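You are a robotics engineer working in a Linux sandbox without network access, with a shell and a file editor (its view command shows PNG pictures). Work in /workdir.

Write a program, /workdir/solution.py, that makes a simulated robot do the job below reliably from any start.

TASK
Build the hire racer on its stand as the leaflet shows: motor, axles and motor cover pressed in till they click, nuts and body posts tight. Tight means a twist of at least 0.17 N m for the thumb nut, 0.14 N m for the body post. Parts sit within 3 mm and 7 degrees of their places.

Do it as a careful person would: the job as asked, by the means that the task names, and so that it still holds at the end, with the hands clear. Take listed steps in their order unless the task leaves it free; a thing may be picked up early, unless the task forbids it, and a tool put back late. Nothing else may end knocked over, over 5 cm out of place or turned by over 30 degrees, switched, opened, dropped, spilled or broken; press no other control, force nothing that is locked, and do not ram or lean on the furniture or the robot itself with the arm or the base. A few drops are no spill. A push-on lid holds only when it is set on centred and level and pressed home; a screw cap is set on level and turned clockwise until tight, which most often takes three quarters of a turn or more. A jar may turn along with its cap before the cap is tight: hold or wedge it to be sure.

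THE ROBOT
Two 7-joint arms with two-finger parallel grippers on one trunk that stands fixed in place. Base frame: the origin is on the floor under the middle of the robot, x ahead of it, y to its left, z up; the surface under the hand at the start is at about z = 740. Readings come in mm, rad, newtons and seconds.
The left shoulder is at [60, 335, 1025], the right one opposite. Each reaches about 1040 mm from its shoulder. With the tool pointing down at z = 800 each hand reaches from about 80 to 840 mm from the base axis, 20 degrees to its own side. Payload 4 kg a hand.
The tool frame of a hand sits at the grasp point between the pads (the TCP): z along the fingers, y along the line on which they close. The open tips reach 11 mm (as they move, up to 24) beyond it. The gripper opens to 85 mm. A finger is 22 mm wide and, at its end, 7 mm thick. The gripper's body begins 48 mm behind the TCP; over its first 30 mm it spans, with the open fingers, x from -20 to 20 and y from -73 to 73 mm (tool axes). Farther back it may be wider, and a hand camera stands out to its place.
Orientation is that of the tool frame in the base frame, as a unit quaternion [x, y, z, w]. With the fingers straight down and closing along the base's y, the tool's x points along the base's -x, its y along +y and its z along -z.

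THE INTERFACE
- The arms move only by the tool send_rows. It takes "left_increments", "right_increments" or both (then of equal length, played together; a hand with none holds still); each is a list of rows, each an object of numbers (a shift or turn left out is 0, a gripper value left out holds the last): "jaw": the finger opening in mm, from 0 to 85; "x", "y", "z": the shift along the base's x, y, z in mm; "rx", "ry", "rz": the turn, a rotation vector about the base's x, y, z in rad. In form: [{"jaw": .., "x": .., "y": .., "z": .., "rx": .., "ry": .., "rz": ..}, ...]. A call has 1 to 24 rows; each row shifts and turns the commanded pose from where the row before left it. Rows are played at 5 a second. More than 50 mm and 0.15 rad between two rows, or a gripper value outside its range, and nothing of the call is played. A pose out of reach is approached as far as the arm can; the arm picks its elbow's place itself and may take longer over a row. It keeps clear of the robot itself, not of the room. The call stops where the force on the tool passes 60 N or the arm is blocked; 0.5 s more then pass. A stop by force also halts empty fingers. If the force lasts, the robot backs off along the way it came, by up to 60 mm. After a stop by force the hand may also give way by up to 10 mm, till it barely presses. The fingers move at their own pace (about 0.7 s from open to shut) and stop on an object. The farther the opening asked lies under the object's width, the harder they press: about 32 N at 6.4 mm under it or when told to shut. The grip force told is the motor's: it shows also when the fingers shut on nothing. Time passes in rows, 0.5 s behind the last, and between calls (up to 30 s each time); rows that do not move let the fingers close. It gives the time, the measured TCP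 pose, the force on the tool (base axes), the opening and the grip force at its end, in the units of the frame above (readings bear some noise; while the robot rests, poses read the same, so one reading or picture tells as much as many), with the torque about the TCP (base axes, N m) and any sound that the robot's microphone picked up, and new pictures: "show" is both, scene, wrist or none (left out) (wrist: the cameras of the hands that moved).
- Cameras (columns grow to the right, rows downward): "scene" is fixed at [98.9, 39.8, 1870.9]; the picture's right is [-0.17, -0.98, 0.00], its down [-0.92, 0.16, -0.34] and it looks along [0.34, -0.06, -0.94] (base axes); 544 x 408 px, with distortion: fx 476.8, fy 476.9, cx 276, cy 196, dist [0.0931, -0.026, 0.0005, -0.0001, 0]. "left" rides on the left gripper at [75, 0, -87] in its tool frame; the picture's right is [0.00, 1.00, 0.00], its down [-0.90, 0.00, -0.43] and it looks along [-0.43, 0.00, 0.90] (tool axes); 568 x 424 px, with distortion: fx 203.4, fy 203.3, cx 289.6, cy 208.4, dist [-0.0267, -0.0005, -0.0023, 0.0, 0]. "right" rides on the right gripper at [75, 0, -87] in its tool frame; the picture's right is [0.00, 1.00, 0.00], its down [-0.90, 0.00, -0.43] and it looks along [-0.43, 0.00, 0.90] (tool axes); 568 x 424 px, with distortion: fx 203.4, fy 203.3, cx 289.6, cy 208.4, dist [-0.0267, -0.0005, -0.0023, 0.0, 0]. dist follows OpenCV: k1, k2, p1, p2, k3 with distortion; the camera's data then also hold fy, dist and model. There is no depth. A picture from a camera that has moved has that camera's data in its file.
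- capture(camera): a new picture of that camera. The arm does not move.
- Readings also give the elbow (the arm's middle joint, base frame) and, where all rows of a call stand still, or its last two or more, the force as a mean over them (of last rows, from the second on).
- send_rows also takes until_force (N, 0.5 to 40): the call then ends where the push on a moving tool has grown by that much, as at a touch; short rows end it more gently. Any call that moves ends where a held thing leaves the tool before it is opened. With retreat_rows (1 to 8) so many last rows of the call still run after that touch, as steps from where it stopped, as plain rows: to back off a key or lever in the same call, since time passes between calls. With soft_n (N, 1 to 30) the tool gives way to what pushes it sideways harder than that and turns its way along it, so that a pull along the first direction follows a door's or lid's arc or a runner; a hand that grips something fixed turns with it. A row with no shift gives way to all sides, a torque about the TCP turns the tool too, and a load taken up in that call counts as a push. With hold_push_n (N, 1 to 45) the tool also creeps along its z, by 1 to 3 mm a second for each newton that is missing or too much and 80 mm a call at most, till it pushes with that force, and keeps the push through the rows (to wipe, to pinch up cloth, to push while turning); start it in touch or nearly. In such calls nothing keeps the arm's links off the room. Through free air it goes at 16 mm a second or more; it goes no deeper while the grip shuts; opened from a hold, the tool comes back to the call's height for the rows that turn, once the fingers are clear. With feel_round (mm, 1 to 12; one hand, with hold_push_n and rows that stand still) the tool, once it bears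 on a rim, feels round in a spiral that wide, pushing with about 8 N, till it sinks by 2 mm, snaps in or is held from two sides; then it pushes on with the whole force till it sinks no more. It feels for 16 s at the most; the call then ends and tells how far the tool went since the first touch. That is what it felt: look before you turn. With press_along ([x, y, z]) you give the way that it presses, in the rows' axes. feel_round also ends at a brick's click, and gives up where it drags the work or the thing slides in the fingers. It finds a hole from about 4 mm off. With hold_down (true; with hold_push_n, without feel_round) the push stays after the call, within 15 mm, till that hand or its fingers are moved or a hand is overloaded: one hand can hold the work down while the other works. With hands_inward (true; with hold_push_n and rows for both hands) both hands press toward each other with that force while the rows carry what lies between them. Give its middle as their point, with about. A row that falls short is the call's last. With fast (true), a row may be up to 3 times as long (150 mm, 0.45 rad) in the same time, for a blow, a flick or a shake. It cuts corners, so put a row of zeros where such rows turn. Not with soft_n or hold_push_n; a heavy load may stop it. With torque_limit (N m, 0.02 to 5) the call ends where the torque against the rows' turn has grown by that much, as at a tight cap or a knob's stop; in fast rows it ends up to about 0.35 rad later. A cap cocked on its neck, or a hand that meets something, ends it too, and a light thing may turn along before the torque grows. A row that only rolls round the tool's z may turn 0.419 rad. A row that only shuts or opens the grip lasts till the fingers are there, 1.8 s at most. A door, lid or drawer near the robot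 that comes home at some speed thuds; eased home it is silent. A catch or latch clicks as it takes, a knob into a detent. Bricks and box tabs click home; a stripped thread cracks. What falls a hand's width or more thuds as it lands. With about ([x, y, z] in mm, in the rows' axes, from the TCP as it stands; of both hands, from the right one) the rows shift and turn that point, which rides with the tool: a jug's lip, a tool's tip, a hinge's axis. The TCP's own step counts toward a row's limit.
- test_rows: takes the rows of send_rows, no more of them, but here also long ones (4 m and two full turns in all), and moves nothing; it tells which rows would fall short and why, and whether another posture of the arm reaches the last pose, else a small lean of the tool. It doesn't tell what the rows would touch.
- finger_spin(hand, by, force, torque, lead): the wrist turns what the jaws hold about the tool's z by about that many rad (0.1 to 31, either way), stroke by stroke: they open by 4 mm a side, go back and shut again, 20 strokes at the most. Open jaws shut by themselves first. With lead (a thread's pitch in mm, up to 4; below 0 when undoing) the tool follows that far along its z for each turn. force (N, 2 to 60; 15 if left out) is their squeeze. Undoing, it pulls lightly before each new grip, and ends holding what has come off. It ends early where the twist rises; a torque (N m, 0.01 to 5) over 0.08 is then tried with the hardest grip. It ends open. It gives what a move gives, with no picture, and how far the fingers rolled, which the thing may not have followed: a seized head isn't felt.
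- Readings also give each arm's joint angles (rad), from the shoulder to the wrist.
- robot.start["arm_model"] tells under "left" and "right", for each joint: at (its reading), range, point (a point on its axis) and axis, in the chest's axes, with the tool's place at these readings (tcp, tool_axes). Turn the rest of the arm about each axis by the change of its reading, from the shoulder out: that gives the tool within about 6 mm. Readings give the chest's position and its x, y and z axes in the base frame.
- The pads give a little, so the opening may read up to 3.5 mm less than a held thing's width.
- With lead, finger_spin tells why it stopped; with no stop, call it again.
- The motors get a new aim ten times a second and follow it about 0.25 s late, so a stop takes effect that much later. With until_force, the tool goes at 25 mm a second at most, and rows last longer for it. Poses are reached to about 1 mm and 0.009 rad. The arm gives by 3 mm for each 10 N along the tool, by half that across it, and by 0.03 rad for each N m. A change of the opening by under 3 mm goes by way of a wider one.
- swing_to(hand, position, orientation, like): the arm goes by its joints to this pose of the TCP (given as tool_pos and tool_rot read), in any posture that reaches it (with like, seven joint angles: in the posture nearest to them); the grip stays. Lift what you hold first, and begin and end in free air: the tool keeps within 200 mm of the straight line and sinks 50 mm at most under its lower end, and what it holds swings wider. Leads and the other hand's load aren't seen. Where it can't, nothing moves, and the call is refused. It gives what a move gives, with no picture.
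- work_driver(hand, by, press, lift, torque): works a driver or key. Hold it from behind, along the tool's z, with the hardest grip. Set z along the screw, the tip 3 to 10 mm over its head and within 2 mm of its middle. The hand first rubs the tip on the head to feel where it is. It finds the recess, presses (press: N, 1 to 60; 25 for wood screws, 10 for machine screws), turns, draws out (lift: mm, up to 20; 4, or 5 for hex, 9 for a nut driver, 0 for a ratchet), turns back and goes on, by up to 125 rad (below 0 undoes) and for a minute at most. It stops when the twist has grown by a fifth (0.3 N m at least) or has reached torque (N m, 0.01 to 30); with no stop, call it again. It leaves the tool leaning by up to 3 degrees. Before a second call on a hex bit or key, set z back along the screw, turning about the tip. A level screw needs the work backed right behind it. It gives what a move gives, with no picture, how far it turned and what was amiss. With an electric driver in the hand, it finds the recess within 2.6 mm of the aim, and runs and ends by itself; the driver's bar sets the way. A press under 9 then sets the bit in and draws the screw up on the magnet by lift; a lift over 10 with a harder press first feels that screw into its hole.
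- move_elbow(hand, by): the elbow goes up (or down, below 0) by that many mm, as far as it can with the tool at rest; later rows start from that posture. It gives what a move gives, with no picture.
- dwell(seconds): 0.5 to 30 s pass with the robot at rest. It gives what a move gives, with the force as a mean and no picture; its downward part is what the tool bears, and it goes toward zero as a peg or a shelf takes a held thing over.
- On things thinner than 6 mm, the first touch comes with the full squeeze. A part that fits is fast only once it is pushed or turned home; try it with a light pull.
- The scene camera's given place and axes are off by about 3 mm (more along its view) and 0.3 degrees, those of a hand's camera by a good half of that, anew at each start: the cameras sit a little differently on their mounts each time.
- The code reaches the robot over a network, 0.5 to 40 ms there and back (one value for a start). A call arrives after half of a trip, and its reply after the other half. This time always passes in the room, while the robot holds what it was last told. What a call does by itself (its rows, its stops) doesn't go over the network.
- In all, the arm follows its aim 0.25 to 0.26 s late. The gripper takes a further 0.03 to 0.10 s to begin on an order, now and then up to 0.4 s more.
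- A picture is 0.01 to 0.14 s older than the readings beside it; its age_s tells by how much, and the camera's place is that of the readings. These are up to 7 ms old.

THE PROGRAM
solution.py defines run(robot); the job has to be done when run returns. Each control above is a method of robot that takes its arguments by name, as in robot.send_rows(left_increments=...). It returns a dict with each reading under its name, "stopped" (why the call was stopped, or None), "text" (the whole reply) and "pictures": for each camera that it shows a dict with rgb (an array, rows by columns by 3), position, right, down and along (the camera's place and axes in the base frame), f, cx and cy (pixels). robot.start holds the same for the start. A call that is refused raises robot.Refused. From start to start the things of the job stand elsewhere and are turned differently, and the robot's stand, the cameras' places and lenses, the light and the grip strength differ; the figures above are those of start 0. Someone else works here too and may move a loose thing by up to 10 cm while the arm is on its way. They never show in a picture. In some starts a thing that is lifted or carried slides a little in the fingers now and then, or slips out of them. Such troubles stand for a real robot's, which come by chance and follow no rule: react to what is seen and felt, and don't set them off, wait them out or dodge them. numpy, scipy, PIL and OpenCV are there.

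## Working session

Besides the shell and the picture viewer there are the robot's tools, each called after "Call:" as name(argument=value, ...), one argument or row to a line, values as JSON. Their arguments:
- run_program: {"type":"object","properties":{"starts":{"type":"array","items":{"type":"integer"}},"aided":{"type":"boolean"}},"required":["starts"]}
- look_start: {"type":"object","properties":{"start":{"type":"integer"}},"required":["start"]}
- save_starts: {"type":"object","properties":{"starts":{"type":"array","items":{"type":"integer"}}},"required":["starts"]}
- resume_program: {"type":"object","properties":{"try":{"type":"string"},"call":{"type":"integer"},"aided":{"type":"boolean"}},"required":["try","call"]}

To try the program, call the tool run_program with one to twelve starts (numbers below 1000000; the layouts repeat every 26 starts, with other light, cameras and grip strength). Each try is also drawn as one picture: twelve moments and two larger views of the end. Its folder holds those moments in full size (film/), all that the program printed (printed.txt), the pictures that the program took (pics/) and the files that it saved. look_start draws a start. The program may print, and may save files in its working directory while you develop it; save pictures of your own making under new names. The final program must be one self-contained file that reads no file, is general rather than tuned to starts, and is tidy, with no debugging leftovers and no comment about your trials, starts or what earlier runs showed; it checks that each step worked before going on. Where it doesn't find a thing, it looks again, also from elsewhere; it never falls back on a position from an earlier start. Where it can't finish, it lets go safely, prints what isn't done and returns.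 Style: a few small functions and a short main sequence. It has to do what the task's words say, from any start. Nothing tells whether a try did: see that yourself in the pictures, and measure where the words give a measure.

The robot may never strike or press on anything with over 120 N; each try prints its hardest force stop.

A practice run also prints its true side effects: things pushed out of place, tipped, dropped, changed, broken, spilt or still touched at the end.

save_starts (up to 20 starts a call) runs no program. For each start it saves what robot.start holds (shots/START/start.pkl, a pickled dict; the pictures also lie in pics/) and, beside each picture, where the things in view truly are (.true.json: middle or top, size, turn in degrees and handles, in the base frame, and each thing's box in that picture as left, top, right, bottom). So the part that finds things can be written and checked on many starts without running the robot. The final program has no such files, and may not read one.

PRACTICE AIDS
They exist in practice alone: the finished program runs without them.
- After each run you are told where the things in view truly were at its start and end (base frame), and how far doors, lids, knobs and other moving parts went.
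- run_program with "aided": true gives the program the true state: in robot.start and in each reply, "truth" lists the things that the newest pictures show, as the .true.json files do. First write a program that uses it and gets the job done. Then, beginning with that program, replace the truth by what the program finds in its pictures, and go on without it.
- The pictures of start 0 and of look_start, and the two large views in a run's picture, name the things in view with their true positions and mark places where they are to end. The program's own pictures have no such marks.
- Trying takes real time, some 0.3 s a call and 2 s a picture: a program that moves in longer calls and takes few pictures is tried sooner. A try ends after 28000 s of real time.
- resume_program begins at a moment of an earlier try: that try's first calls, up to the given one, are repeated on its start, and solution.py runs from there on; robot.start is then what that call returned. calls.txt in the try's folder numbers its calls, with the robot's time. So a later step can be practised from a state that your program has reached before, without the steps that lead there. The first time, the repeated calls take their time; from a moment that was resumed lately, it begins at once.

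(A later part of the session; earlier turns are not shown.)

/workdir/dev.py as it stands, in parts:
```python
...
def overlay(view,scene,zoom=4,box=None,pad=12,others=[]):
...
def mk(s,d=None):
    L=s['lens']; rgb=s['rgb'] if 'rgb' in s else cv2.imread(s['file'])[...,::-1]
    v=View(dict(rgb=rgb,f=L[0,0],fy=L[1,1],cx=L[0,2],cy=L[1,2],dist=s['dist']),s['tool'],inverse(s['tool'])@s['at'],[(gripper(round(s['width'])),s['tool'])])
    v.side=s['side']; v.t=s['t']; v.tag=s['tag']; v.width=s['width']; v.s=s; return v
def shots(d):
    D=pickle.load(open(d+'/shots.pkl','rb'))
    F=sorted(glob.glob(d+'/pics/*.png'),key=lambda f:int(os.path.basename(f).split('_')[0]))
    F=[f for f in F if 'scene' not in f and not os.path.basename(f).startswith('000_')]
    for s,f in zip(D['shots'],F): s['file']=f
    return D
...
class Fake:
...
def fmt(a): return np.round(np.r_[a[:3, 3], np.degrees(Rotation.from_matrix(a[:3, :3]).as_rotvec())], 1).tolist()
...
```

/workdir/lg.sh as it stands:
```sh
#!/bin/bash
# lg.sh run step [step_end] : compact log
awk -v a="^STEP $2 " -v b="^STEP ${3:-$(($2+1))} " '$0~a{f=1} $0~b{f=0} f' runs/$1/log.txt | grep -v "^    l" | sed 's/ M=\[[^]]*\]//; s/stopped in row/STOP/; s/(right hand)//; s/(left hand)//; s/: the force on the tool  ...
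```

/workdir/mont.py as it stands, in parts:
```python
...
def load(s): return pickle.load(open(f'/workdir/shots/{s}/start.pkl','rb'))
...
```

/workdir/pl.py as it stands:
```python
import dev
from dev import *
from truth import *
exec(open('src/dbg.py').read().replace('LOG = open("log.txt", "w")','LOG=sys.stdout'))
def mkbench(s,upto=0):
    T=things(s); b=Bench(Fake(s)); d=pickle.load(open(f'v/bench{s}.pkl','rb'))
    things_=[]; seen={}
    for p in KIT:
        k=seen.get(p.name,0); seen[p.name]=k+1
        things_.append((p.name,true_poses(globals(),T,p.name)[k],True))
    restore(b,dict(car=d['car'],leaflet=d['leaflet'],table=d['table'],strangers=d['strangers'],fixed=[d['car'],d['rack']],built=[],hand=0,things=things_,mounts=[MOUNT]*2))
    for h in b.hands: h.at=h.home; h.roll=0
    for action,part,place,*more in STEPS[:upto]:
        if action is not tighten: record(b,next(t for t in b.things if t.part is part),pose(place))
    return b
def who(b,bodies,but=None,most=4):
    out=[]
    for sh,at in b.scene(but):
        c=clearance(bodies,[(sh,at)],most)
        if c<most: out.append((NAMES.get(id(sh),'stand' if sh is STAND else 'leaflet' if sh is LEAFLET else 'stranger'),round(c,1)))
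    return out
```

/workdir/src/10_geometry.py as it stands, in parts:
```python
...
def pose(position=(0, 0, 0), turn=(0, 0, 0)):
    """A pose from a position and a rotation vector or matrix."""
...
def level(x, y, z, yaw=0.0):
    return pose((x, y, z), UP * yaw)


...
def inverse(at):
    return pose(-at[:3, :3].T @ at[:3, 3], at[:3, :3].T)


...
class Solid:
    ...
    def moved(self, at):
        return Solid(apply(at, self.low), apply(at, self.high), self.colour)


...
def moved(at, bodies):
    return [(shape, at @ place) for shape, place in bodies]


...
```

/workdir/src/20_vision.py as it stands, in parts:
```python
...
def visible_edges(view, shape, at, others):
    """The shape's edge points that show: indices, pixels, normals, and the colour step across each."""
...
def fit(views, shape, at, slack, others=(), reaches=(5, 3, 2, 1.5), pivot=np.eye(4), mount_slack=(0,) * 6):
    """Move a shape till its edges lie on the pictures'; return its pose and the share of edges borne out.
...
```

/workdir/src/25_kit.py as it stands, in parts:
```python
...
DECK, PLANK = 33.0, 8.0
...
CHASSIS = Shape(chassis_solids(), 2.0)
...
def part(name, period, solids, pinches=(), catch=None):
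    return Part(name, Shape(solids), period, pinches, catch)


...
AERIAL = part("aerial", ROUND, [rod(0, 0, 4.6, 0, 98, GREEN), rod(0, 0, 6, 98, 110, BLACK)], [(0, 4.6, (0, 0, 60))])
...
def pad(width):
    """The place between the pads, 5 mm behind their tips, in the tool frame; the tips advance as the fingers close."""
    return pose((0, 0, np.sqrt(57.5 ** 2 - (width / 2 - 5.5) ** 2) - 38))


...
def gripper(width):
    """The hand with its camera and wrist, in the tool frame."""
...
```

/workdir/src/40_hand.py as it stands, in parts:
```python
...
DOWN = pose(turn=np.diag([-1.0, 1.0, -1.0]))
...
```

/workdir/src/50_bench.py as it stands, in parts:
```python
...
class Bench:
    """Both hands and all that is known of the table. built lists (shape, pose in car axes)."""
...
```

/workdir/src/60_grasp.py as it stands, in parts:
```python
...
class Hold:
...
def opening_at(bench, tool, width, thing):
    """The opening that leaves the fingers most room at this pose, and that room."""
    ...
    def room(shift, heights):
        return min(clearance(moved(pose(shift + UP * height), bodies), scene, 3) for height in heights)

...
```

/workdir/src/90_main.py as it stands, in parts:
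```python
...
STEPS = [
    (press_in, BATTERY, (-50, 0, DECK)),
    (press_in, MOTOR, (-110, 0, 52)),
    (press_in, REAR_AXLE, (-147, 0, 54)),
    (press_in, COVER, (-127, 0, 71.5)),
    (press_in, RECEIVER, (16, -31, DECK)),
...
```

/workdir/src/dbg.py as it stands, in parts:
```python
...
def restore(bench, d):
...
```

```bash
cd /workdir; for r in 64 74; do echo == $r; grep -A400 -m1 TRIAL runs/019_start$r/log.txt | grep -E "touch|until_force" | sed -E 's/w=.*q7=[-0-9.]+//; s/.*-> //' | cut -c1-130 | paste - - ; done; cat ins.sh; for r in 65 66 69 76; do for s in 1 2; do ./ins.sh 018_start$r $s | cut -c1-200 | head -30; done; done
```

```text
== 64
[608.4 -158.9 845.5 179.8 0.5] F=[-0.7 -0.7 0.0] M=[0.01 0.06 -0.02]  stopped in row 6 (right hand): the force on the tool changed	  touch [1.4 2.3 37.8 -0.0 -0.1 -0.3]
[611.4 -160.1 845.1 179.5 0.5] F=[-0.4 0.1 -1.3] M=[-0.02 0.02 -0.01]  stopped in row 4 (right hand): the force on the tool change	  touch [0.3 -1.9 37.4 -0.0 0.1 0.0]
[608.8 -157.8 838.4 179.5 0.5] F=[0.3 -0.2 -1.0] M=[-0.03 0.04 0.04]  	  touch [2.1 0.5 30.7 -0.0 0.1 -0.0]
[611.0 -160.6 845.3 179.5 0.4] F=[-0.4 0.3 -1.1] M=[0.04 -0.04 0.06]  stopped in row 6 (right hand): the force on the tool changed	  touch [-1.0 -1.6 37.5 0.1 0.1 -0.0]
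[610.3 -162.0 839.0 179.5 0.4] F=[0.9 0.0 -0.8] M=[0.02 0.05 -0.02]  	  touch [-1.8 -0.7 31.2 0.1 0.2 -0.0]
[607.9 -160.6 845.6 180.0 0.5] F=[-0.3 0.6 -1.8] M=[-0.04 0.01 0.02]  stopped in row 4 (right hand): the force on the tool changed	  touch [-0.3 2.3 37.9 -0.0 -0.0 0.2]
[609.8 -159.6 817.1 180.0 0.1] F=[-0.4 -0.4 0.3] M=[0.02 0.0 0.04]  the right tool went since the first touch: [1.6 0.7 -28.5] | s	[612.2 -160.1 844.7 179.8 0.9] F=[0.4 1.2 0.7] M=[0.0 -0.02 0.0]  stopped in row 5 (right hand): the force on the tool changed by 
  touch [0.0 -2.0 37.0 -0.5 -0.2 -0.0]	[608.9 -161.3 816.9 179.9 0.5] F=[-0.6 -0.4 0.2] M=[0.05 0.03 0.04]  the right tool went since the first touch: [-3.5 -1.1 -27.5] 
[608.9 -158.2 839.4 179.8 0.4] F=[-0.3 -0.3 -1.9] M=[0.02 0.02 -0.05]  	  touch [2.3 1.3 31.6 0.1 -0.1 0.0]
[611.3 -160.9 844.9 179.5 0.3] F=[-0.3 0.5 0.0] M=[0.01 -0.02 0.03]  stopped in row 6 (right hand): the force on the tool changed 	  touch [-0.6 -1.4 37.1 0.1 -0.0 -0.1]
[608.2 -165.5 828.1 179.5 2.2] F=[-0.1 -0.8 0.0] M=[0.02 -0.04 -0.04]  the right tool went since the first touch: [-2.8 -4.5 -16.5	[611.0 -162.3 845.3 179.7 0.8] F=[0.6 -0.6 -1.4] M=[-0.01 0.06 -0.02]  stopped in row 5 (right hand): the force on the tool change
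  touch [-2.1 -0.2 37.5 -0.0 0.1 -0.1]	[607.8 -163.2 825.8 -179.5 1.8] F=[0.2 0.4 -0.1] M=[0.03 0.03 -0.05]  the right tool went since the first touch: [-4.3 -0.9 -19.2]
== 74
[418.6 -195.7 830.4 -179.9 0.5] F=[0.0 -0.5 -1.1] M=[-0.06 0.01 -0.04]  	  touch [1.1 1.3 18.4 -0.0 0.2 0.0]
[421.7 -196.6 832.6 179.7 0.4] F=[0.2 -0.5 1.6] M=[0.05 0.08 0.02]  stopped in row 7 (right hand): the force on the tool changed b	  touch [-0.1 -2.4 20.6 0.1 0.1 -0.3]
[420.9 -195.3 834.9 -179.1 0.5] F=[-0.3 1.2 -1.2] M=[0.01 0.01 0.02]  stopped in row 7 (right hand): the force on the tool changed	  touch [2.0 1.1 22.9 -0.0 -0.2 0.2]
[423.2 -198.0 833.4 -179.3 0.4] F=[0.3 0.2 -1.0] M=[0.03 0.04 0.0]  stopped in row 7 (right hand): the force on the tool changed b	  touch [-1.5 -1.1 21.4 0.1 -0.1 -0.0]
[418.1 -198.9 831.5 179.9 0.5] F=[0.4 0.2 -0.8] M=[0.0 0.0 -0.03]  stopped in row 7 (right hand): the force on the tool changed by	  touch [-1.9 0.6 19.5 -0.0 0.1 0.2]
[416.3 -197.1 832.7 179.4 0.5] F=[-1.3 -0.3 0.6] M=[-0.03 -0.04 0.0]  stopped in row 7 (right hand): the force on the tool changed	  touch [-0.0 2.0 20.7 -0.0 0.1 -0.2]
[410.1 -196.7 826.6 178.5 3.1] F=[0.5 0.1 7.3] M=[0.02 -0.29 -0.08]  the right tool went since the first touch: [-6.4 0.4 -5.9]	[421.7 -197.5 831.9 179.4 5.3] F=[0.9 0.1 0.2] M=[0.0 0.03 0.0]  stopped in row 7 (right hand): the force on the tool changed by a
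  touch [-0.6 -2.1 20.8 -0.0 0.3 -0.1]	[419.1 -197.4 810.7 179.2 4.6] F=[-0.1 0.6 1.1] M=[0.07 0.05 -0.03]  the right tool went since the first touch: [-2.7 -0.2 -20.7] 
#!/bin/bash
./lg.sh $1 $2 $3 | grep -E "^(STEP|TROUBLE|GRASP|RECOVER|follow_slide|follow_car|height_over|check_seated|seek|plan_aside)|uf: 3|push|heard" | sed 's/ truetilt/ tt/; s/^\([0-9]*\) t=[0-9]* /\1 /; s/ stops so far.*60 N//; s/ w=[^ ]* g=[^ ]*//; s/moved \[[-0. ]*\] //; s/ 740.0 0.0 0.0//' | cut -c1-135
STEP 1 press_in motor t=144 call 81 cpu 36
GRASP left tool [297.7 -285.2 773.0 -169.7 0.0] wrist -1.4 w 35.5 open 46.5 end [469.9 -110.3 792.0 0.0 0.0 90.0]
follow_slide: err=[-0.2 0.2 0.9] yaw -0.2 tt 11
follow_car: [470.3 -0.3 90.2]
105 l 24r [-0.1 0.1 -35.1 -0.0] {uf: 3} -> [472.2 -110.8 812.6 -179.7 0.0] F=[-0.3 -0.4 -1.3] 
106 l 6r [-0.0 0.0 -8.8 -0.0] {uf: 3} -> [471.4 -110.5 808.2 -179.7 0.0] F=[-2.0 1.9 1.5] heard: snap | STOP 6 
height_over: 0.5
107 l 6r [0 0 0.0 0] {push: 20} -> [472.3 -110.2 805.8 -179.5 0.2] F=[-5.8 6.0 16.2] 
check_seated: [0.5, -0.4, -2.1, -1.0, -0.0, -0.0] seat err=[-0.0 -0.2 0.0] yaw 0.2 tt 11
STEP 2 press_in rear axle t=180 call 113 cpu 37
plan_aside: right tool [477.9 -192.5 770.0 -74.9 17.8] wrist 1.5 w 24 open 40 end [350.0 25.0 45.2]
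plan_aside: right tool [478.0 -191.8 769.9 -74.8 16.4] wrist 1.5 w 24 open 40 end [350.0 25.0 45.2]
GRASP right tool [478.0 -191.8 769.9 -74.8 16.4] wrist 1.5 w 24 open 40 end [350.0 25.0 45.2]
follow_slide: err=[-1.2 0.7 -1.8] yaw 0.0 tt 6
GRASP right tool [411.3 -379.2 785.2 -177.4 0.0] wrist 0.2 w 12 open 28 end [470.9 -147.3 794.0 0.0 0.0 90.2]
follow_slide: err=[0.3 -0.4 -0.5] yaw 0.0 tt 8
follow_car: [470.3 -0.7 90.7]
166 r 21r [-0.2 -0.1 -30.6 0.0] {uf: 3} -> [471.7 -147.8 819.8 -179.5 0.3] F=[0.2 1.8 -1.5] STOP 15 
height_over: 7.5
167 r 6r [0 0 0.0 0] {push: 20} -> [472.0 -147.8 811.6 -179.5 0.2] F=[-6.1 0.2 18.7] heard: snap
check_seated: [1.1, 0.5, -0.8, 0.3, -0.2, -0.1] seat err=[-0.0 -0.7 0.0] yaw 0.7 tt 8
STEP 1 press_in motor t=155 call 84 cpu 40
GRASP right tool [489.4 -377.9 773.0 157.8 0.0] wrist -0.3 w 35.5 open 51.5 end [620.2 -210.4 792.0 0.0 0.0 90.1]
follow_slide: moved [-0.0 -0.3 -1.7 0.2 0.0 -0.1] err=[-0.5 0.3 -0.8] yaw 0.2 tt 11
follow_car: [619.6 -101.1 90.2]
105 r 24r [-0.1 0.3 -35.3 -0.0] {uf: 3} -> [620.5 -212.2 845.5 -179.7 0.6] F=[0.4 0.2 -0.7] STOP 5 
height_over: 36.8
height_over: 36.8
follow_slide: err=[-0.7 0.0 -0.6] yaw 0.2 tt 11
follow_car: [619.6 -101.1 90.2]
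112 r 24r [0.0 0.3 -35.1 -0.0] {uf: 3} -> [620.8 -210.9 845.0 -179.5 0.5] F=[-1.3 1.0 -0.9] STOP 6 
height_over: 36.3
height_over: 36.3
follow_slide: err=[0.1 -0.2 -0.2] yaw 0.2 tt 11
follow_car: [619.6 -101.0 90.2]
119 r 24r [0.0 -0.1 -35.2 -0.0] {uf: 3} -> [617.5 -212.1 846.0 -179.7 0.5] F=[-0.6 1.2 -0.4] STOP 5 
height_over: 37.3
height_over: 37.3
follow_slide: err=[-0.3 0.1 -1.0] yaw -0.1 tt 11
follow_car: [619.7 -101.2 90.1]
126 r 24r [-0.1 -0.1 -35.1 0.0] {uf: 3} -> [620.0 -211.3 845.3 -179.9 0.5] F=[-0.3 -0.3 -1.2] STOP 6 
height_over: 36.6
height_over: 36.6
follow_slide: err=[-0.1 -0.6 -0.5] yaw -0.0 tt 11
follow_car: [619.6 -101.4 90.1]
133 r 24r [-0.1 -0.2 -35.1 0.0] {uf: 3} -> [619.2 -210.3 844.9 -179.8 0.3] F=[-0.5 0.7 -2.4] STOP 6 
height_over: 36.2
height_over: 36.2
follow_slide: err=[-0.0 -0.1 -1.1] yaw -0.5 tt 11
follow_car: [619.6 -101.1 90.2]
140 r 24r [-0.1 0.3 -35.2 0.0] {uf: 3} -> [621.6 -210.7 844.9 -179.8 0.6] F=[0.5 0.2 0.0] STOP 6 
STEP 2 press_in rear axle t=263 call 187 cpu 43
plan_aside: right tool [524.1 -216.5 772.9 -153.6 0.0] wrist 0.2 w 16 open 32 end [525.0 -350.0 45.1]
plan_aside: right tool [523.6 -216.1 772.9 -152.9 0.0] wrist 0.2 w 16 open 32 end [525.0 -350.0 45.1]
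GRASP right tool [523.6 -216.1 772.9 -152.9 0.0] wrist 0.2 w 16 open 32 end [525.0 -350.0 45.1]
follow_slide: err=[-0.5 -0.4 0.0] yaw 0.2 tt 0
plan_aside: right tool [519.7 -290.8 768.8 135.0 0.0] wrist -0.9 w 19.4 open 35.4 end [550.0 125.0 45.1]
plan_aside: right tool [519.3 -290.8 768.8 135.0 0.0] wrist -0.9 w 19.4 open 35.4 end [550.0 125.0 45.1]
GRASP right tool [519.3 -290.8 768.8 135.0 0.0] wrist -0.9 w 19.4 open 35.4 end [550.0 125.0 45.1]
230 r 10r [31.5 413.8 -1.7 0.79] -> [539.4 16.1 865.9 168.3 0.3] F=[-2.7 3.4 -0.1] heard: thud | STOP 9 : the held thing left the tool;
TROUBLE t=317 call 230: the body post slipped from the fingers
RECOVER body post
GRASP right tool [528.6 -496.5 785.2 -171.1 0.0] wrist 0.5 w 12 open 28 end [619.9 -248.0 794.0 0.0 0.0 90.1]
follow_slide: err=[0.6 0.2 -0.3] yaw -0.1 tt 8
follow_car: [619.4 -101.0 90.2]
254 r 21r [-0.2 0.7 -31.3 0.0] {uf: 3} -> [620.5 -247.8 817.4 -179.7 0.2] F=[-1.0 1.6 -1.9] STOP 17 
height_over: 5.9
255 r 6r [0 0 0.0 0] {push: 20} -> [620.8 -247.9 811.1 -179.5 0.4] F=[-8.7 1.5 18.4] heard: snap
check_seated: [0.9, 0.1, -0.2, 0.3, -0.2, 0.2] seat err=[0.8 -1.0 0.0] yaw 0.2 tt 8
STEP 1 press_in motor t=159 call 97 cpu 35
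plan_aside: left tool [424.9 -49.8 776.3 180.0 18.6] wrist -0.8 w 24 open 31.0 end [400.0 -175.0 0.2]
plan_aside: left tool [424.0 -49.1 773.0 -179.9 20.4] wrist -0.8 w 24 open 40 end [400.0 -175.0 0.2]
GRASP left tool [424.0 -49.1 773.0 -179.9 20.4] wrist -0.8 w 24 open 40 end [400.0 -175.0 0.2]
follow_slide: err=[0.2 -0.3 -3.7] yaw 0.0 tt 2
GRASP left tool [290.2 -146.0 773.0 -179.0 0.0] wrist -1.1 w 35.5 open 51.5 end [470.6 -10.3 792.0 0.0 0.0 90.2]
follow_slide: err=[1.2 0.4 0.3] yaw -0.5 tt 11
follow_car: [469.6 99.3 90.0]
147 l 24r [-0.1 0.1 -35.4 0.0] {uf: 3} -> [470.0 -11.8 827.3 179.9 0.5] F=[0.5 0.4 -1.4] STOP 17 
height_over: 19.9
148 l 6r [0 0 0.0 0] {push: 20} -> [469.5 -10.9 807.3 180.0 0.3] F=[-4.0 7.3 18.3] heard: snap
check_seated: [1.1, 0.2, -2.3, -1.1, 0.0, -0.7] seat err=[0.9 -0.7 0.0] yaw 0.0 tt 11
STEP 2 press_in rear axle t=226 call 153 cpu 48
seek: rear axle [339.3 -255.8 767.7 0.0 0.0 86.8] err=[0.3 0.2 -0.3] yaw -0.2 tt 7
GRASP right tool [339.2 -255.9 785.2 176.6 0.0] wrist -0.3 w 12 open 28 end [469.7 -47.7 794.0 0.0 0.0 90.0]
follow_slide: err=[-0.2 0.1 -0.4] yaw 0.2 tt 7
follow_car: [469.5 99.4 90.2]
194 r 21r [-0.2 0.2 -31.1 0.0] {uf: 3} -> [470.8 -48.3 832.9 -179.9 0.3] F=[0.0 0.7 -0.4] STOP 6 
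height_over: 22.0
195 r 6r [0 0 0.0 0] {push: 20} -> [471.9 -47.3 820.8 -179.8 0.4] F=[-2.0 1.2 11.1] 
196 r 6r [0 0 0.0 0] {push: 35} -> [472.7 -47.4 818.7 -179.8 0.7] F=[-6.0 -3.2 31.8] 
height_over: 7.8
follow_slide: moved [-0.1 0.1 2.4 16.5 0.0 -0.3] err=[-0.1 -0.1 -0.4] yaw -1.9 tt 18
follow_car: [469.7 99.5 89.6]
TROUBLE t=286 call 202: the rear axle wont go in
RECOVER rear axle
follow_slide: err=[-0.7 -0.1 -0.7] yaw -0.1 tt 8
GRASP right tool [399.5 -250.7 785.2 180.0 0.0] wrist -0.2 w 12 open 28 end [468.6 -47.5 794.0 0.0 0.0 89.6]
follow_slide: err=[-0.7 0.3 -0.5] yaw 0.6 tt 8
follow_car: [469.7 99.4 89.6]
235 r 21r [-0.0 0.2 -30.8 0.0] {uf: 3} -> [469.0 -47.2 832.3 179.4 0.3] F=[-0.1 1.4 -0.7] STOP 8 
height_over: 20.6
236 r 6r [0 0 0.0 0] {push: 20} -> [469.6 -47.3 822.8 179.4 0.3] F=[-2.0 -2.6 13.7] 
237 r 6r [0 0 0.0 0] {push: 35} -> [470.7 -47.0 819.7 179.7 0.8] F=[-5.6 -5.0 33.6] 
height_over: 8.0
follow_slide: moved [0.1 -0.3 2.7 15.5 -0.0 0.3] err=[-0.3 -0.1 0.3] yaw -2.0 tt 18
follow_car: [469.6 99.7 89.5]
TROUBLE t=334 call 243: the rear axle wont go in
RECOVER rear axle
follow_slide: err=[-0.3 0.4 -0.4] yaw 0.0 tt 9
GRASP right tool [402.3 -248.7 785.2 179.1 0.0] wrist -0.3 w 12 open 28 end [468.4 -47.3 794.0 0.0 0.0 89.5]
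follow_slide: err=[-0.6 0.5 0.4] yaw 0.4 tt 10
STEP 1 press_in motor t=175 call 104 cpu 43
GRASP left tool [439.6 -200.8 773.0 175.1 0.0] wrist -0.9 w 35.5 open 51.5 end [569.6 -59.9 792.0 0.0 0.0 89.9]
follow_slide: err=[-0.4 0.4 0.2] yaw -0.3 tt 11
follow_car: [570.1 50.3 89.8]
125 l 24r [-0.1 0.2 -35.4 -0.0] {uf: 3} -> [560.1 -60.2 844.2 -179.8 0.1] F=[0.5 -1.0 -0.8] STOP 5 
height_over: 37.4
height_over: 37.4
follow_slide: err=[-0.6 0.1 0.4] yaw -0.3 tt 11
follow_car: [570.2 50.5 89.9]
132 l 24r [-0.1 0.1 -35.1 0.0] {uf: 3} -> [561.2 -60.0 844.0 179.7 0.2] F=[-1.0 0.6 -0.6] STOP 5 
height_over: 37.3
height_over: 37.3
follow_slide: err=[-0.6 0.0 0.1] yaw 0.0 tt 11
follow_car: [570.2 50.3 89.9]
139 l 24r [-0.0 -0.1 -35.2 -0.0] {uf: 3} -> [558.0 -59.2 817.0 180.0 0.1] F=[0.0 0.1 0.6] STOP 24 
height_over: 10.2
140 l 6r [0 0 0.0 0] {push: 20} -> [558.2 -59.5 816.7 179.9 0.1] F=[-5.3 4.6 18.3] 
141 l 6r [0 0 0.0 0] {push: 35} -> [559.5 -60.3 816.6 180.0 0.3] F=[-7.9 5.3 34.9] 
height_over: 9.9
follow_slide: err=[0.3 0.2 -0.2] yaw -0.5 tt 11
follow_car: [569.9 50.5 89.6]
150 l 24r [-0.0 -0.1 -35.2 0.0] {uf: 3} -> [559.3 -61.1 844.5 179.5 0.2] F=[0.3 -1.1 -2.2] STOP 5 
height_over: 37.8
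height_over: 37.8
follow_slide: err=[0.0 0.1 0.3] yaw -0.4 tt 11
follow_car: [569.9 50.5 89.6]
157 l 24r [0.1 0.1 -35.2 0.0] {uf: 3} -> [558.8 -58.9 817.0 179.5 0.2] F=[0.3 0.1 0.3] STOP 23 
height_over: 10.3
158 l 6r [0 0 0.0 0] {push: 20} -> [558.9 -59.1 816.7 179.7 0.3] F=[-5.6 4.0 19.3] 
159 l 6r [0 0 0.0 0] {push: 35} -> [560.3 -60.1 816.8 179.8 0.4] F=[-6.9 5.7 33.8] 
STEP 2 press_in rear axle t=300 call 214 cpu 46
plan_aside: left tool [444.1 -10.5 785.1 94.3 0.0] wrist 0.8 w 16 open 32 end [450.0 -200.0 765.6 -0.0 -0.0 -90.5]
plan_aside: left tool [444.6 -10.8 785.1 94.3 0.0] wrist 0.8 w 16 open 32 end [450.0 -200.0 765.6 -0.0 -0.0 -90.5]
GRASP left tool [444.6 -10.8 785.1 94.3 0.0] wrist 0.8 w 16 open 32 end [450.0 -200.0 765.6 -0.0 -0.0 -90.5]
follow_slide: err=[0.3 -0.4 -0.6] yaw -0.4 tt 2
GRASP right tool [499.9 -331.3 785.2 -180.0 0.0] wrist -0.0 w 12 open 28 end [568.7 -96.5 794.0 0.0 0.0 89.5]
follow_slide: err=[-0.2 -0.3 -0.2] yaw 0.1 tt 9
follow_car: [569.4 50.2 89.9]
258 r 21r [-0.1 -0.1 -31.1 -0.0] {uf: 3} -> [570.7 -96.5 833.7 -179.9 0.4] F=[0.0 -0.3 0.5] STOP 8 
height_over: 20.6
259 r 6r [0 0 0.0 0] {push: 20} -> [571.2 -96.7 821.6 180.0 0.4] F=[-4.6 -3.5 13.4] 
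260 r 6r [0 0 0.0 0] {push: 35} -> [575.1 -96.5 811.8 -179.8 1.3] F=[1.7 0.1 0.1] | STOP 5 : the force on the tool passed its limit at
height_over: -1.3
follow_slide: moved [-0.1 -0.1 2.7 14.9 0.0 -0.1] err=[0.2 0.2 -2.3] yaw -2.3 tt 19
follow_car: [569.6 50.0 89.6]
TROUBLE t=373 call 266: the rear axle wont go in
RECOVER rear axle
follow_slide: moved [0.1 0.8 2.0 1.1 0.0 0.0] err=[-0.0 0.3 -0.3] yaw -0.5 tt 10
GRASP right tool [477.0 -324.4 785.2 179.5 0.0] wrist -0.0 w 12 open 28 end [568.5 -97.0 794.0 0.0 0.0 89.6]
follow_slide: err=[-0.3 -0.3 0.3] yaw 0.6 tt 10
follow_car: [569.6 49.9 89.6]
295 r 21r [-0.0 -0.2 -31.1 0.0] {uf: 3} -> [570.1 -96.9 832.1 179.5 0.4] F=[0.4 0.0 0.4] | STOP 8 
height_over: 20.4
296 r 6r [0 0 0.0 0] {push: 20} -> [570.4 -97.0 821.0 179.4 0.3] F=[-1.3 -0.8 13.8]
297 r 6r [0 0 0.0 0] {push: 35} -> [576.0 -96.8 811.6 179.5 2.0] F=[1.2 -3.2 26.7]
height_over: -0.1
follow_slide: moved [0.1 -0.1 0.4 14.9 0.0 -0.0] err=[-0.3 0.3 -4.6] yaw -3.5 tt 20
follow_car: [569.6 49.7 89.5]
306 r 21r [0.2 -0.2 -31.0 0.0] {uf: 3} -> [565.8 -97.1 825.9 179.5 14.9] F=[0.7 -0.3 0.7] | STOP 12 
height_over: 15.1
```

```bash
cd /workdir; cat src/30_search.py; cat ed.py lg.sh t4.py
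```

```text
# ---------------------------------------------------------------- finding things

CELL = 3.0
BARE = (0.9, 0.9, 0.9)


def flattened(part, at):
    """The nearest pose in which the part lies flat on the table, or the aerial stands in its rack."""
    axis = at[:3, np.abs(at[2, :3]).argmax()]
    turn = np.cross(axis * np.sign(axis[2]), UP)
    at = pose(at[:3, 3], pose(turn=turn / np.sinc(np.arccos(min(1, abs(axis[2]))) / np.pi))[:3, :3] @ at[:3, :3])
    ground = TABLE + (PLANK if part is AERIAL and at[2, 2] > 0.9 else 0)
    return shifted(at, UP * (ground - lowest([(part.shape, at)])))


def ways_to_lie(part):
    """The right way up, on its sides, and upside down, as far as these differ."""
    turns = [0 * EY, EY / 2, EX / 2, -EX / 2, -EY / 2, EY]
    if part in (MOTOR, REAR_AXLE):
        turns = [0 * EY, EX / 2, -EX / 2]
    elif part.period == ROUND:
        turns = [EY / 2] if part is AERIAL else [0 * EY, EY / 2, EY]
    return [flattened(part, pose(turn=turn * np.pi)) for turn in turns]


def refine(views, part, at, others):
    """Fit a part where it lies flat or, if that puts it against something, propped up on that."""
    def fitted(start, rise, tilt):
        turn = 0.0 if part.period == ROUND and abs(start[2, 2]) > 0.7 else 0.1
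        return fit(views, part.shape, start, (5, 5, rise, tilt, tilt, turn), others, pivot=pose(part.shape.middle, start[:3, :3].T))

    flat, share = fitted(flattened(part, at), 0, 0.03 * (part is AERIAL))
    if part not in KIT or part is AERIAL or clearance([(part.shape, flat)], others, 2) >= 2:
        return flat, share
    starts = [at] + [shifted(flat, UP * height) for height in (PLANK / 2, PLANK, DECK)]
    propped, better = max((fitted(start, 4, 0.2) for start in starts), key=lambda found: found[1])
    rise, tilt = gap(flattened(part, propped), propped)
    return (propped, better) if better > share + 0.05 and (rise[2] > 3 or np.linalg.norm(tilt) > 0.15) else (flat, share)


def stencils(shape, rest):
    """The shape from above: for each colour and height, a plus where that colour is and a minus round it."""
    half = int((np.linalg.norm(apply(rest, shape.corners)[:, :2], axis=1).max() + 12) / CELL)
    colours = np.zeros((2 * half + 1, 2 * half + 1, 3))
    slices = {}
    for solid in sorted((s.moved(rest) for s in shape.solids), key=lambda s: s.corners[:, 2].max()):
        mask = np.zeros((8 * half + 4, 8 * half + 4), np.uint8)
        outline = cv2.convexHull(np.int32(np.round((solid.corners[:, 1::-1] / CELL + half) * 4 + 1.5)))
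        mask = cv2.resize(cv2.fillConvexPoly(mask, outline, 255), colours.shape[:2], interpolation=cv2.INTER_AREA) > 140
        colours[mask] = solid.colour
        bottom, top = solid.corners[:, 2].min(), solid.corners[:, 2].max()
        for z in np.arange(top - min(6, (top - bottom) / 4), bottom, -25):
            key = tuple(solid.colour), 4 * round(z / 4)
            slices[key] = slices.get(key, False) | mask
    found = {}
    for (colour, z), mask in slices.items():
        same = (colours == colour).all(2)
        inside = np.uint8(mask & same)
        away = cv2.distanceTransform(1 - inside, cv2.DIST_L2, 3)
        ring = (away > 1.5) & (away < 3.5) & ~same
        if inside.sum() > 0.02 * colours.any(2).sum() and ring.any():
            weight = np.sqrt(inside.sum()) * (1 - likeness(tone(BARE), colour))
            rim = inside * (cv2.distanceTransform(inside, cv2.DIST_L2, 3) < 3.5)
            found[colour, z] = weight, np.float32(rim / rim.sum() - ring / ring.sum())
    total = sum(weight for weight, _ in found.values())
    return {key: stencil * weight / total for key, (weight, stencil) in found.items()}


class Chart:
    """Pictures laid over a patch of the table. What is known already is blanked out of them."""

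    def __init__(self, views, low, high):
        self.views, self.known = views, []
        self.grid = np.stack(np.meshgrid(*(np.arange(a, b, CELL) for a, b in zip(low, high)), indexing="ij"), -1)
        self.blank = [view.covered(view.cover) for view in views]

    def explain(self, scene):
        self.known += scene
        self.blank = [blank | view.covered(scene) for view, blank in zip(self.views, self.blank)]

    def cells(self, z):
        return np.c_[self.grid.reshape(-1, 2), np.full(self.grid[..., 0].size, z)]

    def sight(self, points):
        """For each picture, the tones at these points and how well it sees them."""
        for view, blank in zip(self.views, self.blank):
            pixels = view.project(points)
            shown = view.holds(pixels)
            columns, rows = np.int32(pixels * shown[:, None] + 0.5).T
            steep = unit(view.at[:3, 3] - points)[:, 2]
            yield view.tones[rows, columns], shown * ~blank[rows, columns] * steep ** 2

    def layer(self, colour, z, unlike=False):
        """How much each cell looks like (or unlike) the colour at that height."""
        total, weights = 0.0, 0.1
        for tones, weight in self.sight(self.cells(z)):
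            total, weights = total + weight * abs(unlike - likeness(tones, colour)), weights + weight
        return np.float32(total / weights).reshape(self.grid.shape[:2])

    def guesses(self, shape, rest, yaws, count):
        """The likeliest poses of the shape, each with its score."""
        layers = [(self.layer(*key), stencil) for key, stencil in stencils(shape, rest).items()]
        middle = (np.array(layers[0][1].shape) - 1) / 2
        peaks = []
        for yaw in yaws:
            turn = cv2.getRotationMatrix2D(tuple(middle), np.degrees(yaw), 1)
            score = sum(cv2.filter2D(layer, -1, cv2.warpAffine(stencil, turn, stencil.shape), borderType=cv2.BORDER_CONSTANT)
                        for layer, stencil in layers)
            top = (score == cv2.dilate(score, np.ones((7, 7)))) & (score > max(0.05, 0.4 * score.max()))
            peaks += [(value, *spot, yaw) for value, spot in zip(score[top], self.grid[top])]
        kept = []
        for value, x, y, yaw in sorted(peaks, reverse=True):
            if len(kept) < count and all(np.hypot(x - a, y - b) > 15 or abs(wrap(yaw - c)) > 0.6 for _, a, b, c in kept):
                kept.append((value, x, y, yaw))
        return [(value, level(x, y, 0, yaw) @ rest) for value, x, y, yaw in kept]

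    def table_round(self, point):
        """The table top as a shape: on each side of the point, the nearest long line along which the shade changes."""
        def edge(offsets, steps):
            outside = offsets > 150
            return offsets[outside & (steps >= min(0.05, steps[outside].max()))].min()

        size = self.grid.shape[:2]
        total, weights = 0.0, 0.02
        for tones, weight in self.sight(self.cells(TABLE)):
            weight = cv2.erode(weight.reshape(size), np.ones((5, 5)))
            total, weights = total + weight * np.array(np.gradient(cv2.blur(tones[:, 0].reshape(size), (3, 3)))), weights + weight
        x, y = self.grid[:, 0, 0] - point[0], self.grid[0, :, 1] - point[1]
        along_x, along_y = np.abs(total / weights)
        along_x, along_y = np.median(along_x[:, abs(y) < 550], 1), np.percentile(along_y[abs(x) < 220], 20, 0)
        near, far, right, left = -edge(-x, along_x), edge(x, along_x), -edge(-y, along_y), edge(y, along_y)
        return Shape([prism(point[:2] + [(near, right), (far, right), (far, left), (near, left)], TABLE - 1, TABLE, BARE)], 100)

    def blank_outside(self, table):
        self.blank = [blank | ~view.covered([(table, np.eye(4))]) for view, blank in zip(self.views, self.blank)]

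    def strangers(self):
        """Whatever else stands on the table, as blocks to keep off."""
        strange = cv2.morphologyEx(np.uint8(self.layer(BARE, TABLE, unlike=True) > 0.85), cv2.MORPH_OPEN, np.ones((9, 9)))
        count, patches = cv2.connectedComponents(strange)
        outlines = (cv2.boxPoints(cv2.minAreaRect(np.float32(self.grid[patches == k]))) for k in range(1, count))
        return [(Shape([prism(outline, TABLE, TABLE + 80, GREY)], 4.0), np.eye(4)) for outline in outlines]

    def candidates(self, part, rests, hints):
        """Lists of (score, pose) to try, one list after the other."""
        yield [(1.0, at) for at in hints]
        for rest in rests:
            yaws = np.arange(0, part.period if abs(rest[2, 2]) > 0.9 else WHOLE, min(ROUND, 6 / part.shape.radius + 0.04))
            yield self.guesses(part.shape, rest, yaws, 8)

    def locate(self, part, rests, hints=()):
        """The part's pose, or None. It takes better proof that a part has fallen over than that it stands."""
        best, found, found_share = 0.0, None, 0.0
        for candidates in self.candidates(part, rests, hints):
            for score, at in candidates:
                if found_share < 0.5 or score > 0.6 * best / found_share ** 2:
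                    at, share = refine(self.best_views(part.shape, at), part, at, self.known)
                    share -= 0.15 * (at[2, 2] < 0.7)
                    if share > 0.3 and share ** 2 * score > best:
                        best, found, found_share = share ** 2 * score, at, share
            if found_share > 0.5:
                break
        return found

    def best_views(self, shape, at, count=4):
        points = apply(at, shape.points[::len(shape.points) // 60])
        worth = [weight.mean() / np.linalg.norm(view.at[:3, 3] - at[:3, 3])
                 for view, (_, weight) in zip(self.views, self.sight(points))]
        return [self.views[index] for index in np.argsort(worth)[::-1][:count] if worth[index] > 0]


def sheet_print(chart, foot, across):
    """The print on a sheet that leans back from this foot: how well the pictures agree on it, and its shade."""
    y, up = np.meshgrid(across, np.arange(15.0, 220, 6))
    total = squares = count = 0
    for tones, weight in chart.sight(apply(foot, np.c_[up.ravel() * np.sin(LEAN), y.ravel(), up.ravel() * np.cos(LEAN)])):
        seen = np.float32(weight > 0).reshape(y.shape)
        shade = tones[:, 0].reshape(y.shape) * seen
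        shade = seen * (shade - cv2.blur(shade, (7, 7)) / (cv2.blur(seen, (7, 7)) + 1e-3))
        shade /= np.sqrt(cv2.blur(shade ** 2, (7, 7)) + 0.01)
        total, squares, count = total + shade, squares + shade ** 2, count + seen
    return ((total ** 2 - squares) / np.maximum(count * (count - 1), 2)).mean(0), (total / np.maximum(count, 1)).mean(0)


def find_leaflet(chart):
    """The leaflet's pose: its plane by agreement of the pictures, its middle by the lines between its panels."""
    def trial(x, yaw):
        across = np.arange(-560.0, 561, 6)
        agreement = np.convolve(np.minimum(sheet_print(chart, level(x, 0, TABLE, yaw), across)[0], 0.35), np.ones(67), "same")
        return agreement.max(), x, yaw, across[agreement.argmax()]

    _, x, yaw, _ = max(trial(x, yaw) for x in range(500, 940, 8) for yaw in np.radians(np.arange(-12, 13, 3)))
    _, x, yaw, y = max(trial(x + dx, yaw + turn) for dx in range(-6, 7, 3) for turn in np.radians(np.arange(-2, 3)))
    foot, across = level(x, 0, TABLE, yaw) @ pose((0, y, 0)), np.arange(-250.0, 251, 2)
    shade = sheet_print(chart, foot, across)[1]
    y = min(range(-35, 36), key=lambda y: np.interp(y + np.linspace(-202, 202, 6), across, shade).sum())
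    return foot @ pose((0, y, 0))
def sub(p,*pairs):
    p='/workdir/src/'+p if '/' not in p else p
    s=open(p).read()
    for a,b in zip(pairs[::2],pairs[1::2]):
        assert a in s,(p,a)
        s=s.replace(a,b)
    open(p,'w').write(s)
def between(p,a,b,new):
    p='/workdir/src/'+p if '/' not in p else p
    s=open(p).read(); i=s.index(a); j=s.index(b,i) if b else len(s)
    open(p,'w').write(s[:i]+new+s[j:])
#!/bin/bash
# lg.sh run step [step_end] : compact log
awk -v a="^STEP $2 " -v b="^STEP ${3:-$(($2+1))} " '$0~a{f=1} $0~b{f=0} f' runs/$1/log.txt | grep -v "^    l" | sed 's/ M=\[[^]]*\]//; s/stopped in row/STOP/; s/(right hand)//; s/(left hand)//; s/: the force on the tool changed.*//; s/ q7=[^ ]*//; s/ ([0-9.]*s)//; s/^ *\.* *//; s/  */ /g; s/until_force/uf/; s/hold_push_n/push/; s/torque_limit/tl/'"; s/'//g" | cut -c1-190
# check states[0] of survey runs against truth, and run the planner offline from them
from pl import *
import dev
def conf(b,g): return True
def aside(b,t):
    g=plan_aside(b,t); OUT.append(f"aside({t.part.name} {g.hand.side[0]} lean {np.degrees(np.arccos(min(1,-g.tool[2,2]))):.0f} open+{g.opening-g.width:.0f} {t.at[:2,3].round()}->{g.end[:2,3].round()})"); t.at=g.end; b.hand=g.hand
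def pick(b,g):
    b.hand=g.hand; held=pinched(g.tool,g.thing.at,g.grip,g.width); o,r=opening_at(b,g.end@inverse(held),g.width,g.thing); b.t=g.thing
    if (r<1.1 and g.thing.part not in(BUMPER,REAR_AXLE)) or r<-.5 or g.opening<g.width+10: OUT.append(f"{g.thing.part.name} {g.hand.side[0]} w{g.width} open+{g.opening-g.width:.0f} endroom {r:.1f}")
def nseek(b,t): raise Trouble('seek '+t.part.name)
dev.confirm,dev.set_aside,dev.pick_up,dev.seek=conf,aside,pick,nseek
for run in sys.argv[1:]:
    s=int(run.split('start')[1])%26
    d=pickle.load(open(f'runs/{run}/shots.pkl','rb'))['states'][0]
    b=Bench(Fake(s)); restore(b,d); G['truth']=things(s); OUT=[]; t0=time.time()
    for h in b.hands: h.at=h.home; h.roll=0
    for t in b.things:
        if not t.sure: OUT.append('MISSING '+t.part.name); continue
        T=[x for x in G['truth'] if x['name']==TRUE[t.part.name][0]]
        c=apply(t.at,t.part.shape.middle); x=min(T,key=lambda x:np.linalg.norm(c-x['centre']))
        tilt=np.degrees(np.arccos(t.at[2,2])); yaw=np.degrees(wrap(yaw_of(t.at)-np.radians(x['yaw']+TRUE[t.part.name][1]),t.part.period)) if t.part.period>1 else 0
        if np.linalg.norm(c-x['centre'])>3.5 or tilt>3 or abs(yaw)>4 or (x['tilt']>3 and t.part not in (MOTOR,REAR_AXLE,FRONT_AXLE)): OUT.append(f"[{t.part.name} {err(t.part,t.at)} mytilt {tilt:.0f}]")
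    for action,part,place,*more in STEPS:
        if action is tighten: continue
        try: fetch(b,part,place)
        except Trouble as e: OUT.append('NOWAY '+str(e)); b.t=next(t for t in b.things if t.part is part)
        record(b,b.t,pose(place))
    print(s,round(time.time()-t0),'; '.join(OUT),flush=True)
```

```bash
cd /workdir; cat pl.py | head -30; cat > t9.py <<'E'
from pl import *
d=pickle.load(open('runs/018_start65/shots.pkl','rb'))['states'][0]
b=Bench(Fake(13)); restore(b,d); b.things=[]; b.strangers=[]
for action,part,place,*more in STEPS:
    if action is tighten: continue
    out=[]
    for closing,width,point in part.pinches:
        tool=b.car@pose(place)@level(*point,closing)@DOWN@inverse(pad(width))
        out.append(f"{point} closed {b.room(moved(tool,[(gripper(round(width)),np.eye(4))]),None,5):.1f} open {np.round(opening_at(b,tool,width,None),1)}")
    print(part.name,' | '.join(out)); b.built.append((part.shape,pose(place)))
E
OMP_NUM_THREADS=1 python3 t9.py; for r in 65 76; do ./lg.sh 018_start$r 20 99 | grep -E "check_seated|fit|TROUBLE|height" | head -14; grep -n "check_seated" -B12 runs/018_start$r/log.txt | grep look | tail -1; done
```

```text
import dev
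from dev import *
from truth import *
exec(open('src/dbg.py').read().replace('LOG = open("log.txt", "w")','LOG=sys.stdout'))
def mkbench(s,upto=0):
    T=things(s); b=Bench(Fake(s)); d=pickle.load(open(f'v/bench{s}.pkl','rb'))
    things_=[]; seen={}
    for p in KIT:
        k=seen.get(p.name,0); seen[p.name]=k+1
        things_.append((p.name,true_poses(globals(),T,p.name)[k],True))
    restore(b,dict(car=d['car'],leaflet=d['leaflet'],table=d['table'],strangers=d['strangers'],fixed=[d['car'],d['rack']],built=[],hand=0,things=things_,mounts=[MOUNT]*2))
    for h in b.hands: h.at=h.home; h.roll=0
    for action,part,place,*more in STEPS[:upto]:
        if action is not tighten: record(b,next(t for t in b.things if t.part is part),pose(place))
    return b
def who(b,bodies,but=None,most=4):
    out=[]
    for sh,at in b.scene(but):
        c=clearance(bodies,[(sh,at)],most)
        if c<most: out.append((NAMES.get(id(sh),'stand' if sh is STAND else 'leaflet' if sh is LEAFLET else 'stranger'),round(c,1)))
    return out
battery (0, 0, 15) closed 5.0 open [63.  3.] | (0, 15, 15) closed 1.0 open [54.   1.2] | (0, -15, 15) closed 1.0 open [54.   1.2]
motor (0, 0, -3) closed 3.0 open [42.5  2.5] | (0, -12, -3) closed -3.3 open [46.5  1.3] | (0, 10, -3) closed -3.4 open [46.5  1.3]
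rear axle (0, 0, -2) closed 2.7 open [16.4  1. ]
motor cover (0, 0, 9.5) closed 5.0 open [27.   4.5] | (0, 0, 9.5) closed 5.0 open [42  7]
receiver (0, 0, 13.5) closed 1.2 open [50.   3.4] | (0, 0, 10) closed 0.0 open [40.   4.5]
speed controller (0, 0, 14) closed 1.7 open [52.   3.6] | (0, 0, 14) closed 1.7 open [48.   4.5]
transponder (0, 0, 13.5) closed 1.2 open [32.   2.1] | (0, 0, 9) closed -3.3 open [28. -0.]
servo (0, 0, 17) closed 4.7 open [36.   5.9] | (0, 0, 17) closed 4.7 open [47.   2.5]
battery brace (0, 0, 10) closed 5.0 open [28.   6.3] | (0, 10, 10) closed 5.0 open [28.   6.3] | (0, -10, 10) closed 5.0 open [28.   6.3] | (0, 20, 10) closed 5.0 open [28.   6.3] | (0, -20, 10) closed 5.0 open [28.   6.3] | (0, 0, 10) closed 5.0 open [62  7]
thumb nut (0, 0, 9.5) closed 4.5 open [40.  6.]
thumb nut (0, 0, 9.5) closed 4.5 open [40.  6.]
front axle (0, 0, 0) closed 2.7 open [20.4  1.2] | (0, 15, 0) closed 2.5 open [23.   2.5] | (0, -15, 0) closed 2.5 open [20.4  1.2]
bumper (2.75, 0, 15.5) closed 0.9 open [45.9 -0.5] | (2.75, 15, 15.5) closed 0.9 open [45.9 -0.5] | (2.75, -15, 15.5) closed 0.9 open [45.9 -0.5]
body post (0, 0, 9.5) closed 4.5 open [35.4  5.6] | (0, 0, 14) closed 5.0 open [35.4  7. ]
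body post (0, 0, 9.5) closed 4.5 open [30.4  4.2] | (0, 0, 14) closed 5.0 open [30.4  4.5]
aerial (0, 0, 60) closed 5.0 open [20.6  7. ]
fit: aerial share 1.00 moved [1.3 1.5 -0.0 -0.8 0.0 0.0]
fit: chassis share 0.57 moved [-0.6 -0.2 0.0 0.0 0.0 0.0]
height_over: 17.7
height_over: 17.7
fit: chassis share 0.54 moved [-0.2 0.0 0.0 0.0 0.0 0.0]
height_over: 18.1
height_over: 18.1
fit: chassis share 0.54 moved [0.0 -0.0 0.0 0.0 0.0 -0.0]
height_over: 18.0
height_over: 18.0
fit: chassis share 0.59 moved [0.1 0.2 0.0 0.0 0.0 -0.1]
height_over: 18.9
height_over: 18.9
fit: chassis share 0.58 moved [-0.0 0.0 0.0 0.0 0.0 0.0]
1516-    look 134 call 951
fit: aerial share 1.00 moved [2.0 2.7 0.0 -0.5 0.3 0.0]
fit: chassis share 0.63 moved [0.1 -1.9 0.0 0.0 0.0 0.6]
height_over: 16.4
height_over: 16.4
fit: chassis share 0.64 moved [-0.1 -0.0 0.0 0.0 0.0 0.2]
height_over: 16.7
height_over: 16.7
fit: chassis share 0.63 moved [0.3 -0.0 0.0 0.0 0.0 -0.1]
height_over: 1.3
fit: aerial share 0.00 moved [0.0 0.0 0.0 0.0 0.0 0.0]
check_seated: None seat err=[2.3 0.1 -0.0] yaw 0.0 truetilt 2
TROUBLE t=1693 call 1121: the aerial doesnt sit right
TROUBLE t=1797 call 1174: there is no way to take the aerial
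TROUBLE t=1848 call 1187: there is no way to take the aerial
1888-    look 172 call 1121
```

```bash
cd /workdir; cat > t.py <<'E'
from dev import *
ims=[]
for run,call in (('018_start65',951),('018_start76',1121),('016_start2',None)):
    D=shots('runs/'+run)
    if call is None: continue
    s=min(D['shots'],key=lambda s:abs(s['call']-call)); v=mk(s); st=D['states'][20]
    car=s['car']; others=[(CHASSIS,car)]+[(SHAPES[n],car@at) for n,at in st['built']]
    seat=car@pose((60,-43,DECK))
    print(fmt(inverse(seat)@v.tool))
    for sl,re in (((1.5,1.5,1.5,.03,.03,.03),(4,2,1.5)),((.5,.5,1.5,.05,.05,0),(8,4,2,1.5)),((.5,.5,1.5,.05,.05,0),(12,6,3,1.5))):
        at,sh=fit([v],AERIAL.shape,seat,sl,others,re); print(run,fmt(inverse(seat)@at),sh, len(visible_edges(v,AERIAL.shape,seat,others)[0]))
    ims.append(overlay(v,[(AERIAL.shape,seat)],1.6,(84,20,484,400),others=others))
cv2.imwrite('v/a.png',np.hstack(ims)[...,::-1])
E
OMP_NUM_THREADS=1 python3 t.py
```

```text
[27.2, 27.7, 117.1, -172.4, 50.6, 1.4]
018_start65 [-0.1, -0.4, -0.0, -1.4, 0.2, -0.0] 0.0 22
018_start65 [-0.0, -0.1, 0.0, -1.1, 0.1, -0.0] 0.0 22
018_start65 [-0.0, -0.2, -0.0, 1.5, -0.1, 0.0] 0.2553191489361702 22
[-56.0, 58.1, 128.4, 149.9, -86.3, 17.2]
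018_start76 [0.0, 0.0, 0.0, 0.0, 0.0, 0.0] 0.0 15
018_start76 [0.0, 0.1, 0.0, -2.0, -0.0, 0.0] 1.0 15
018_start76 [-0.0, 0.1, 0.0, -2.0, -0.0, -0.0] 1.0 15
```

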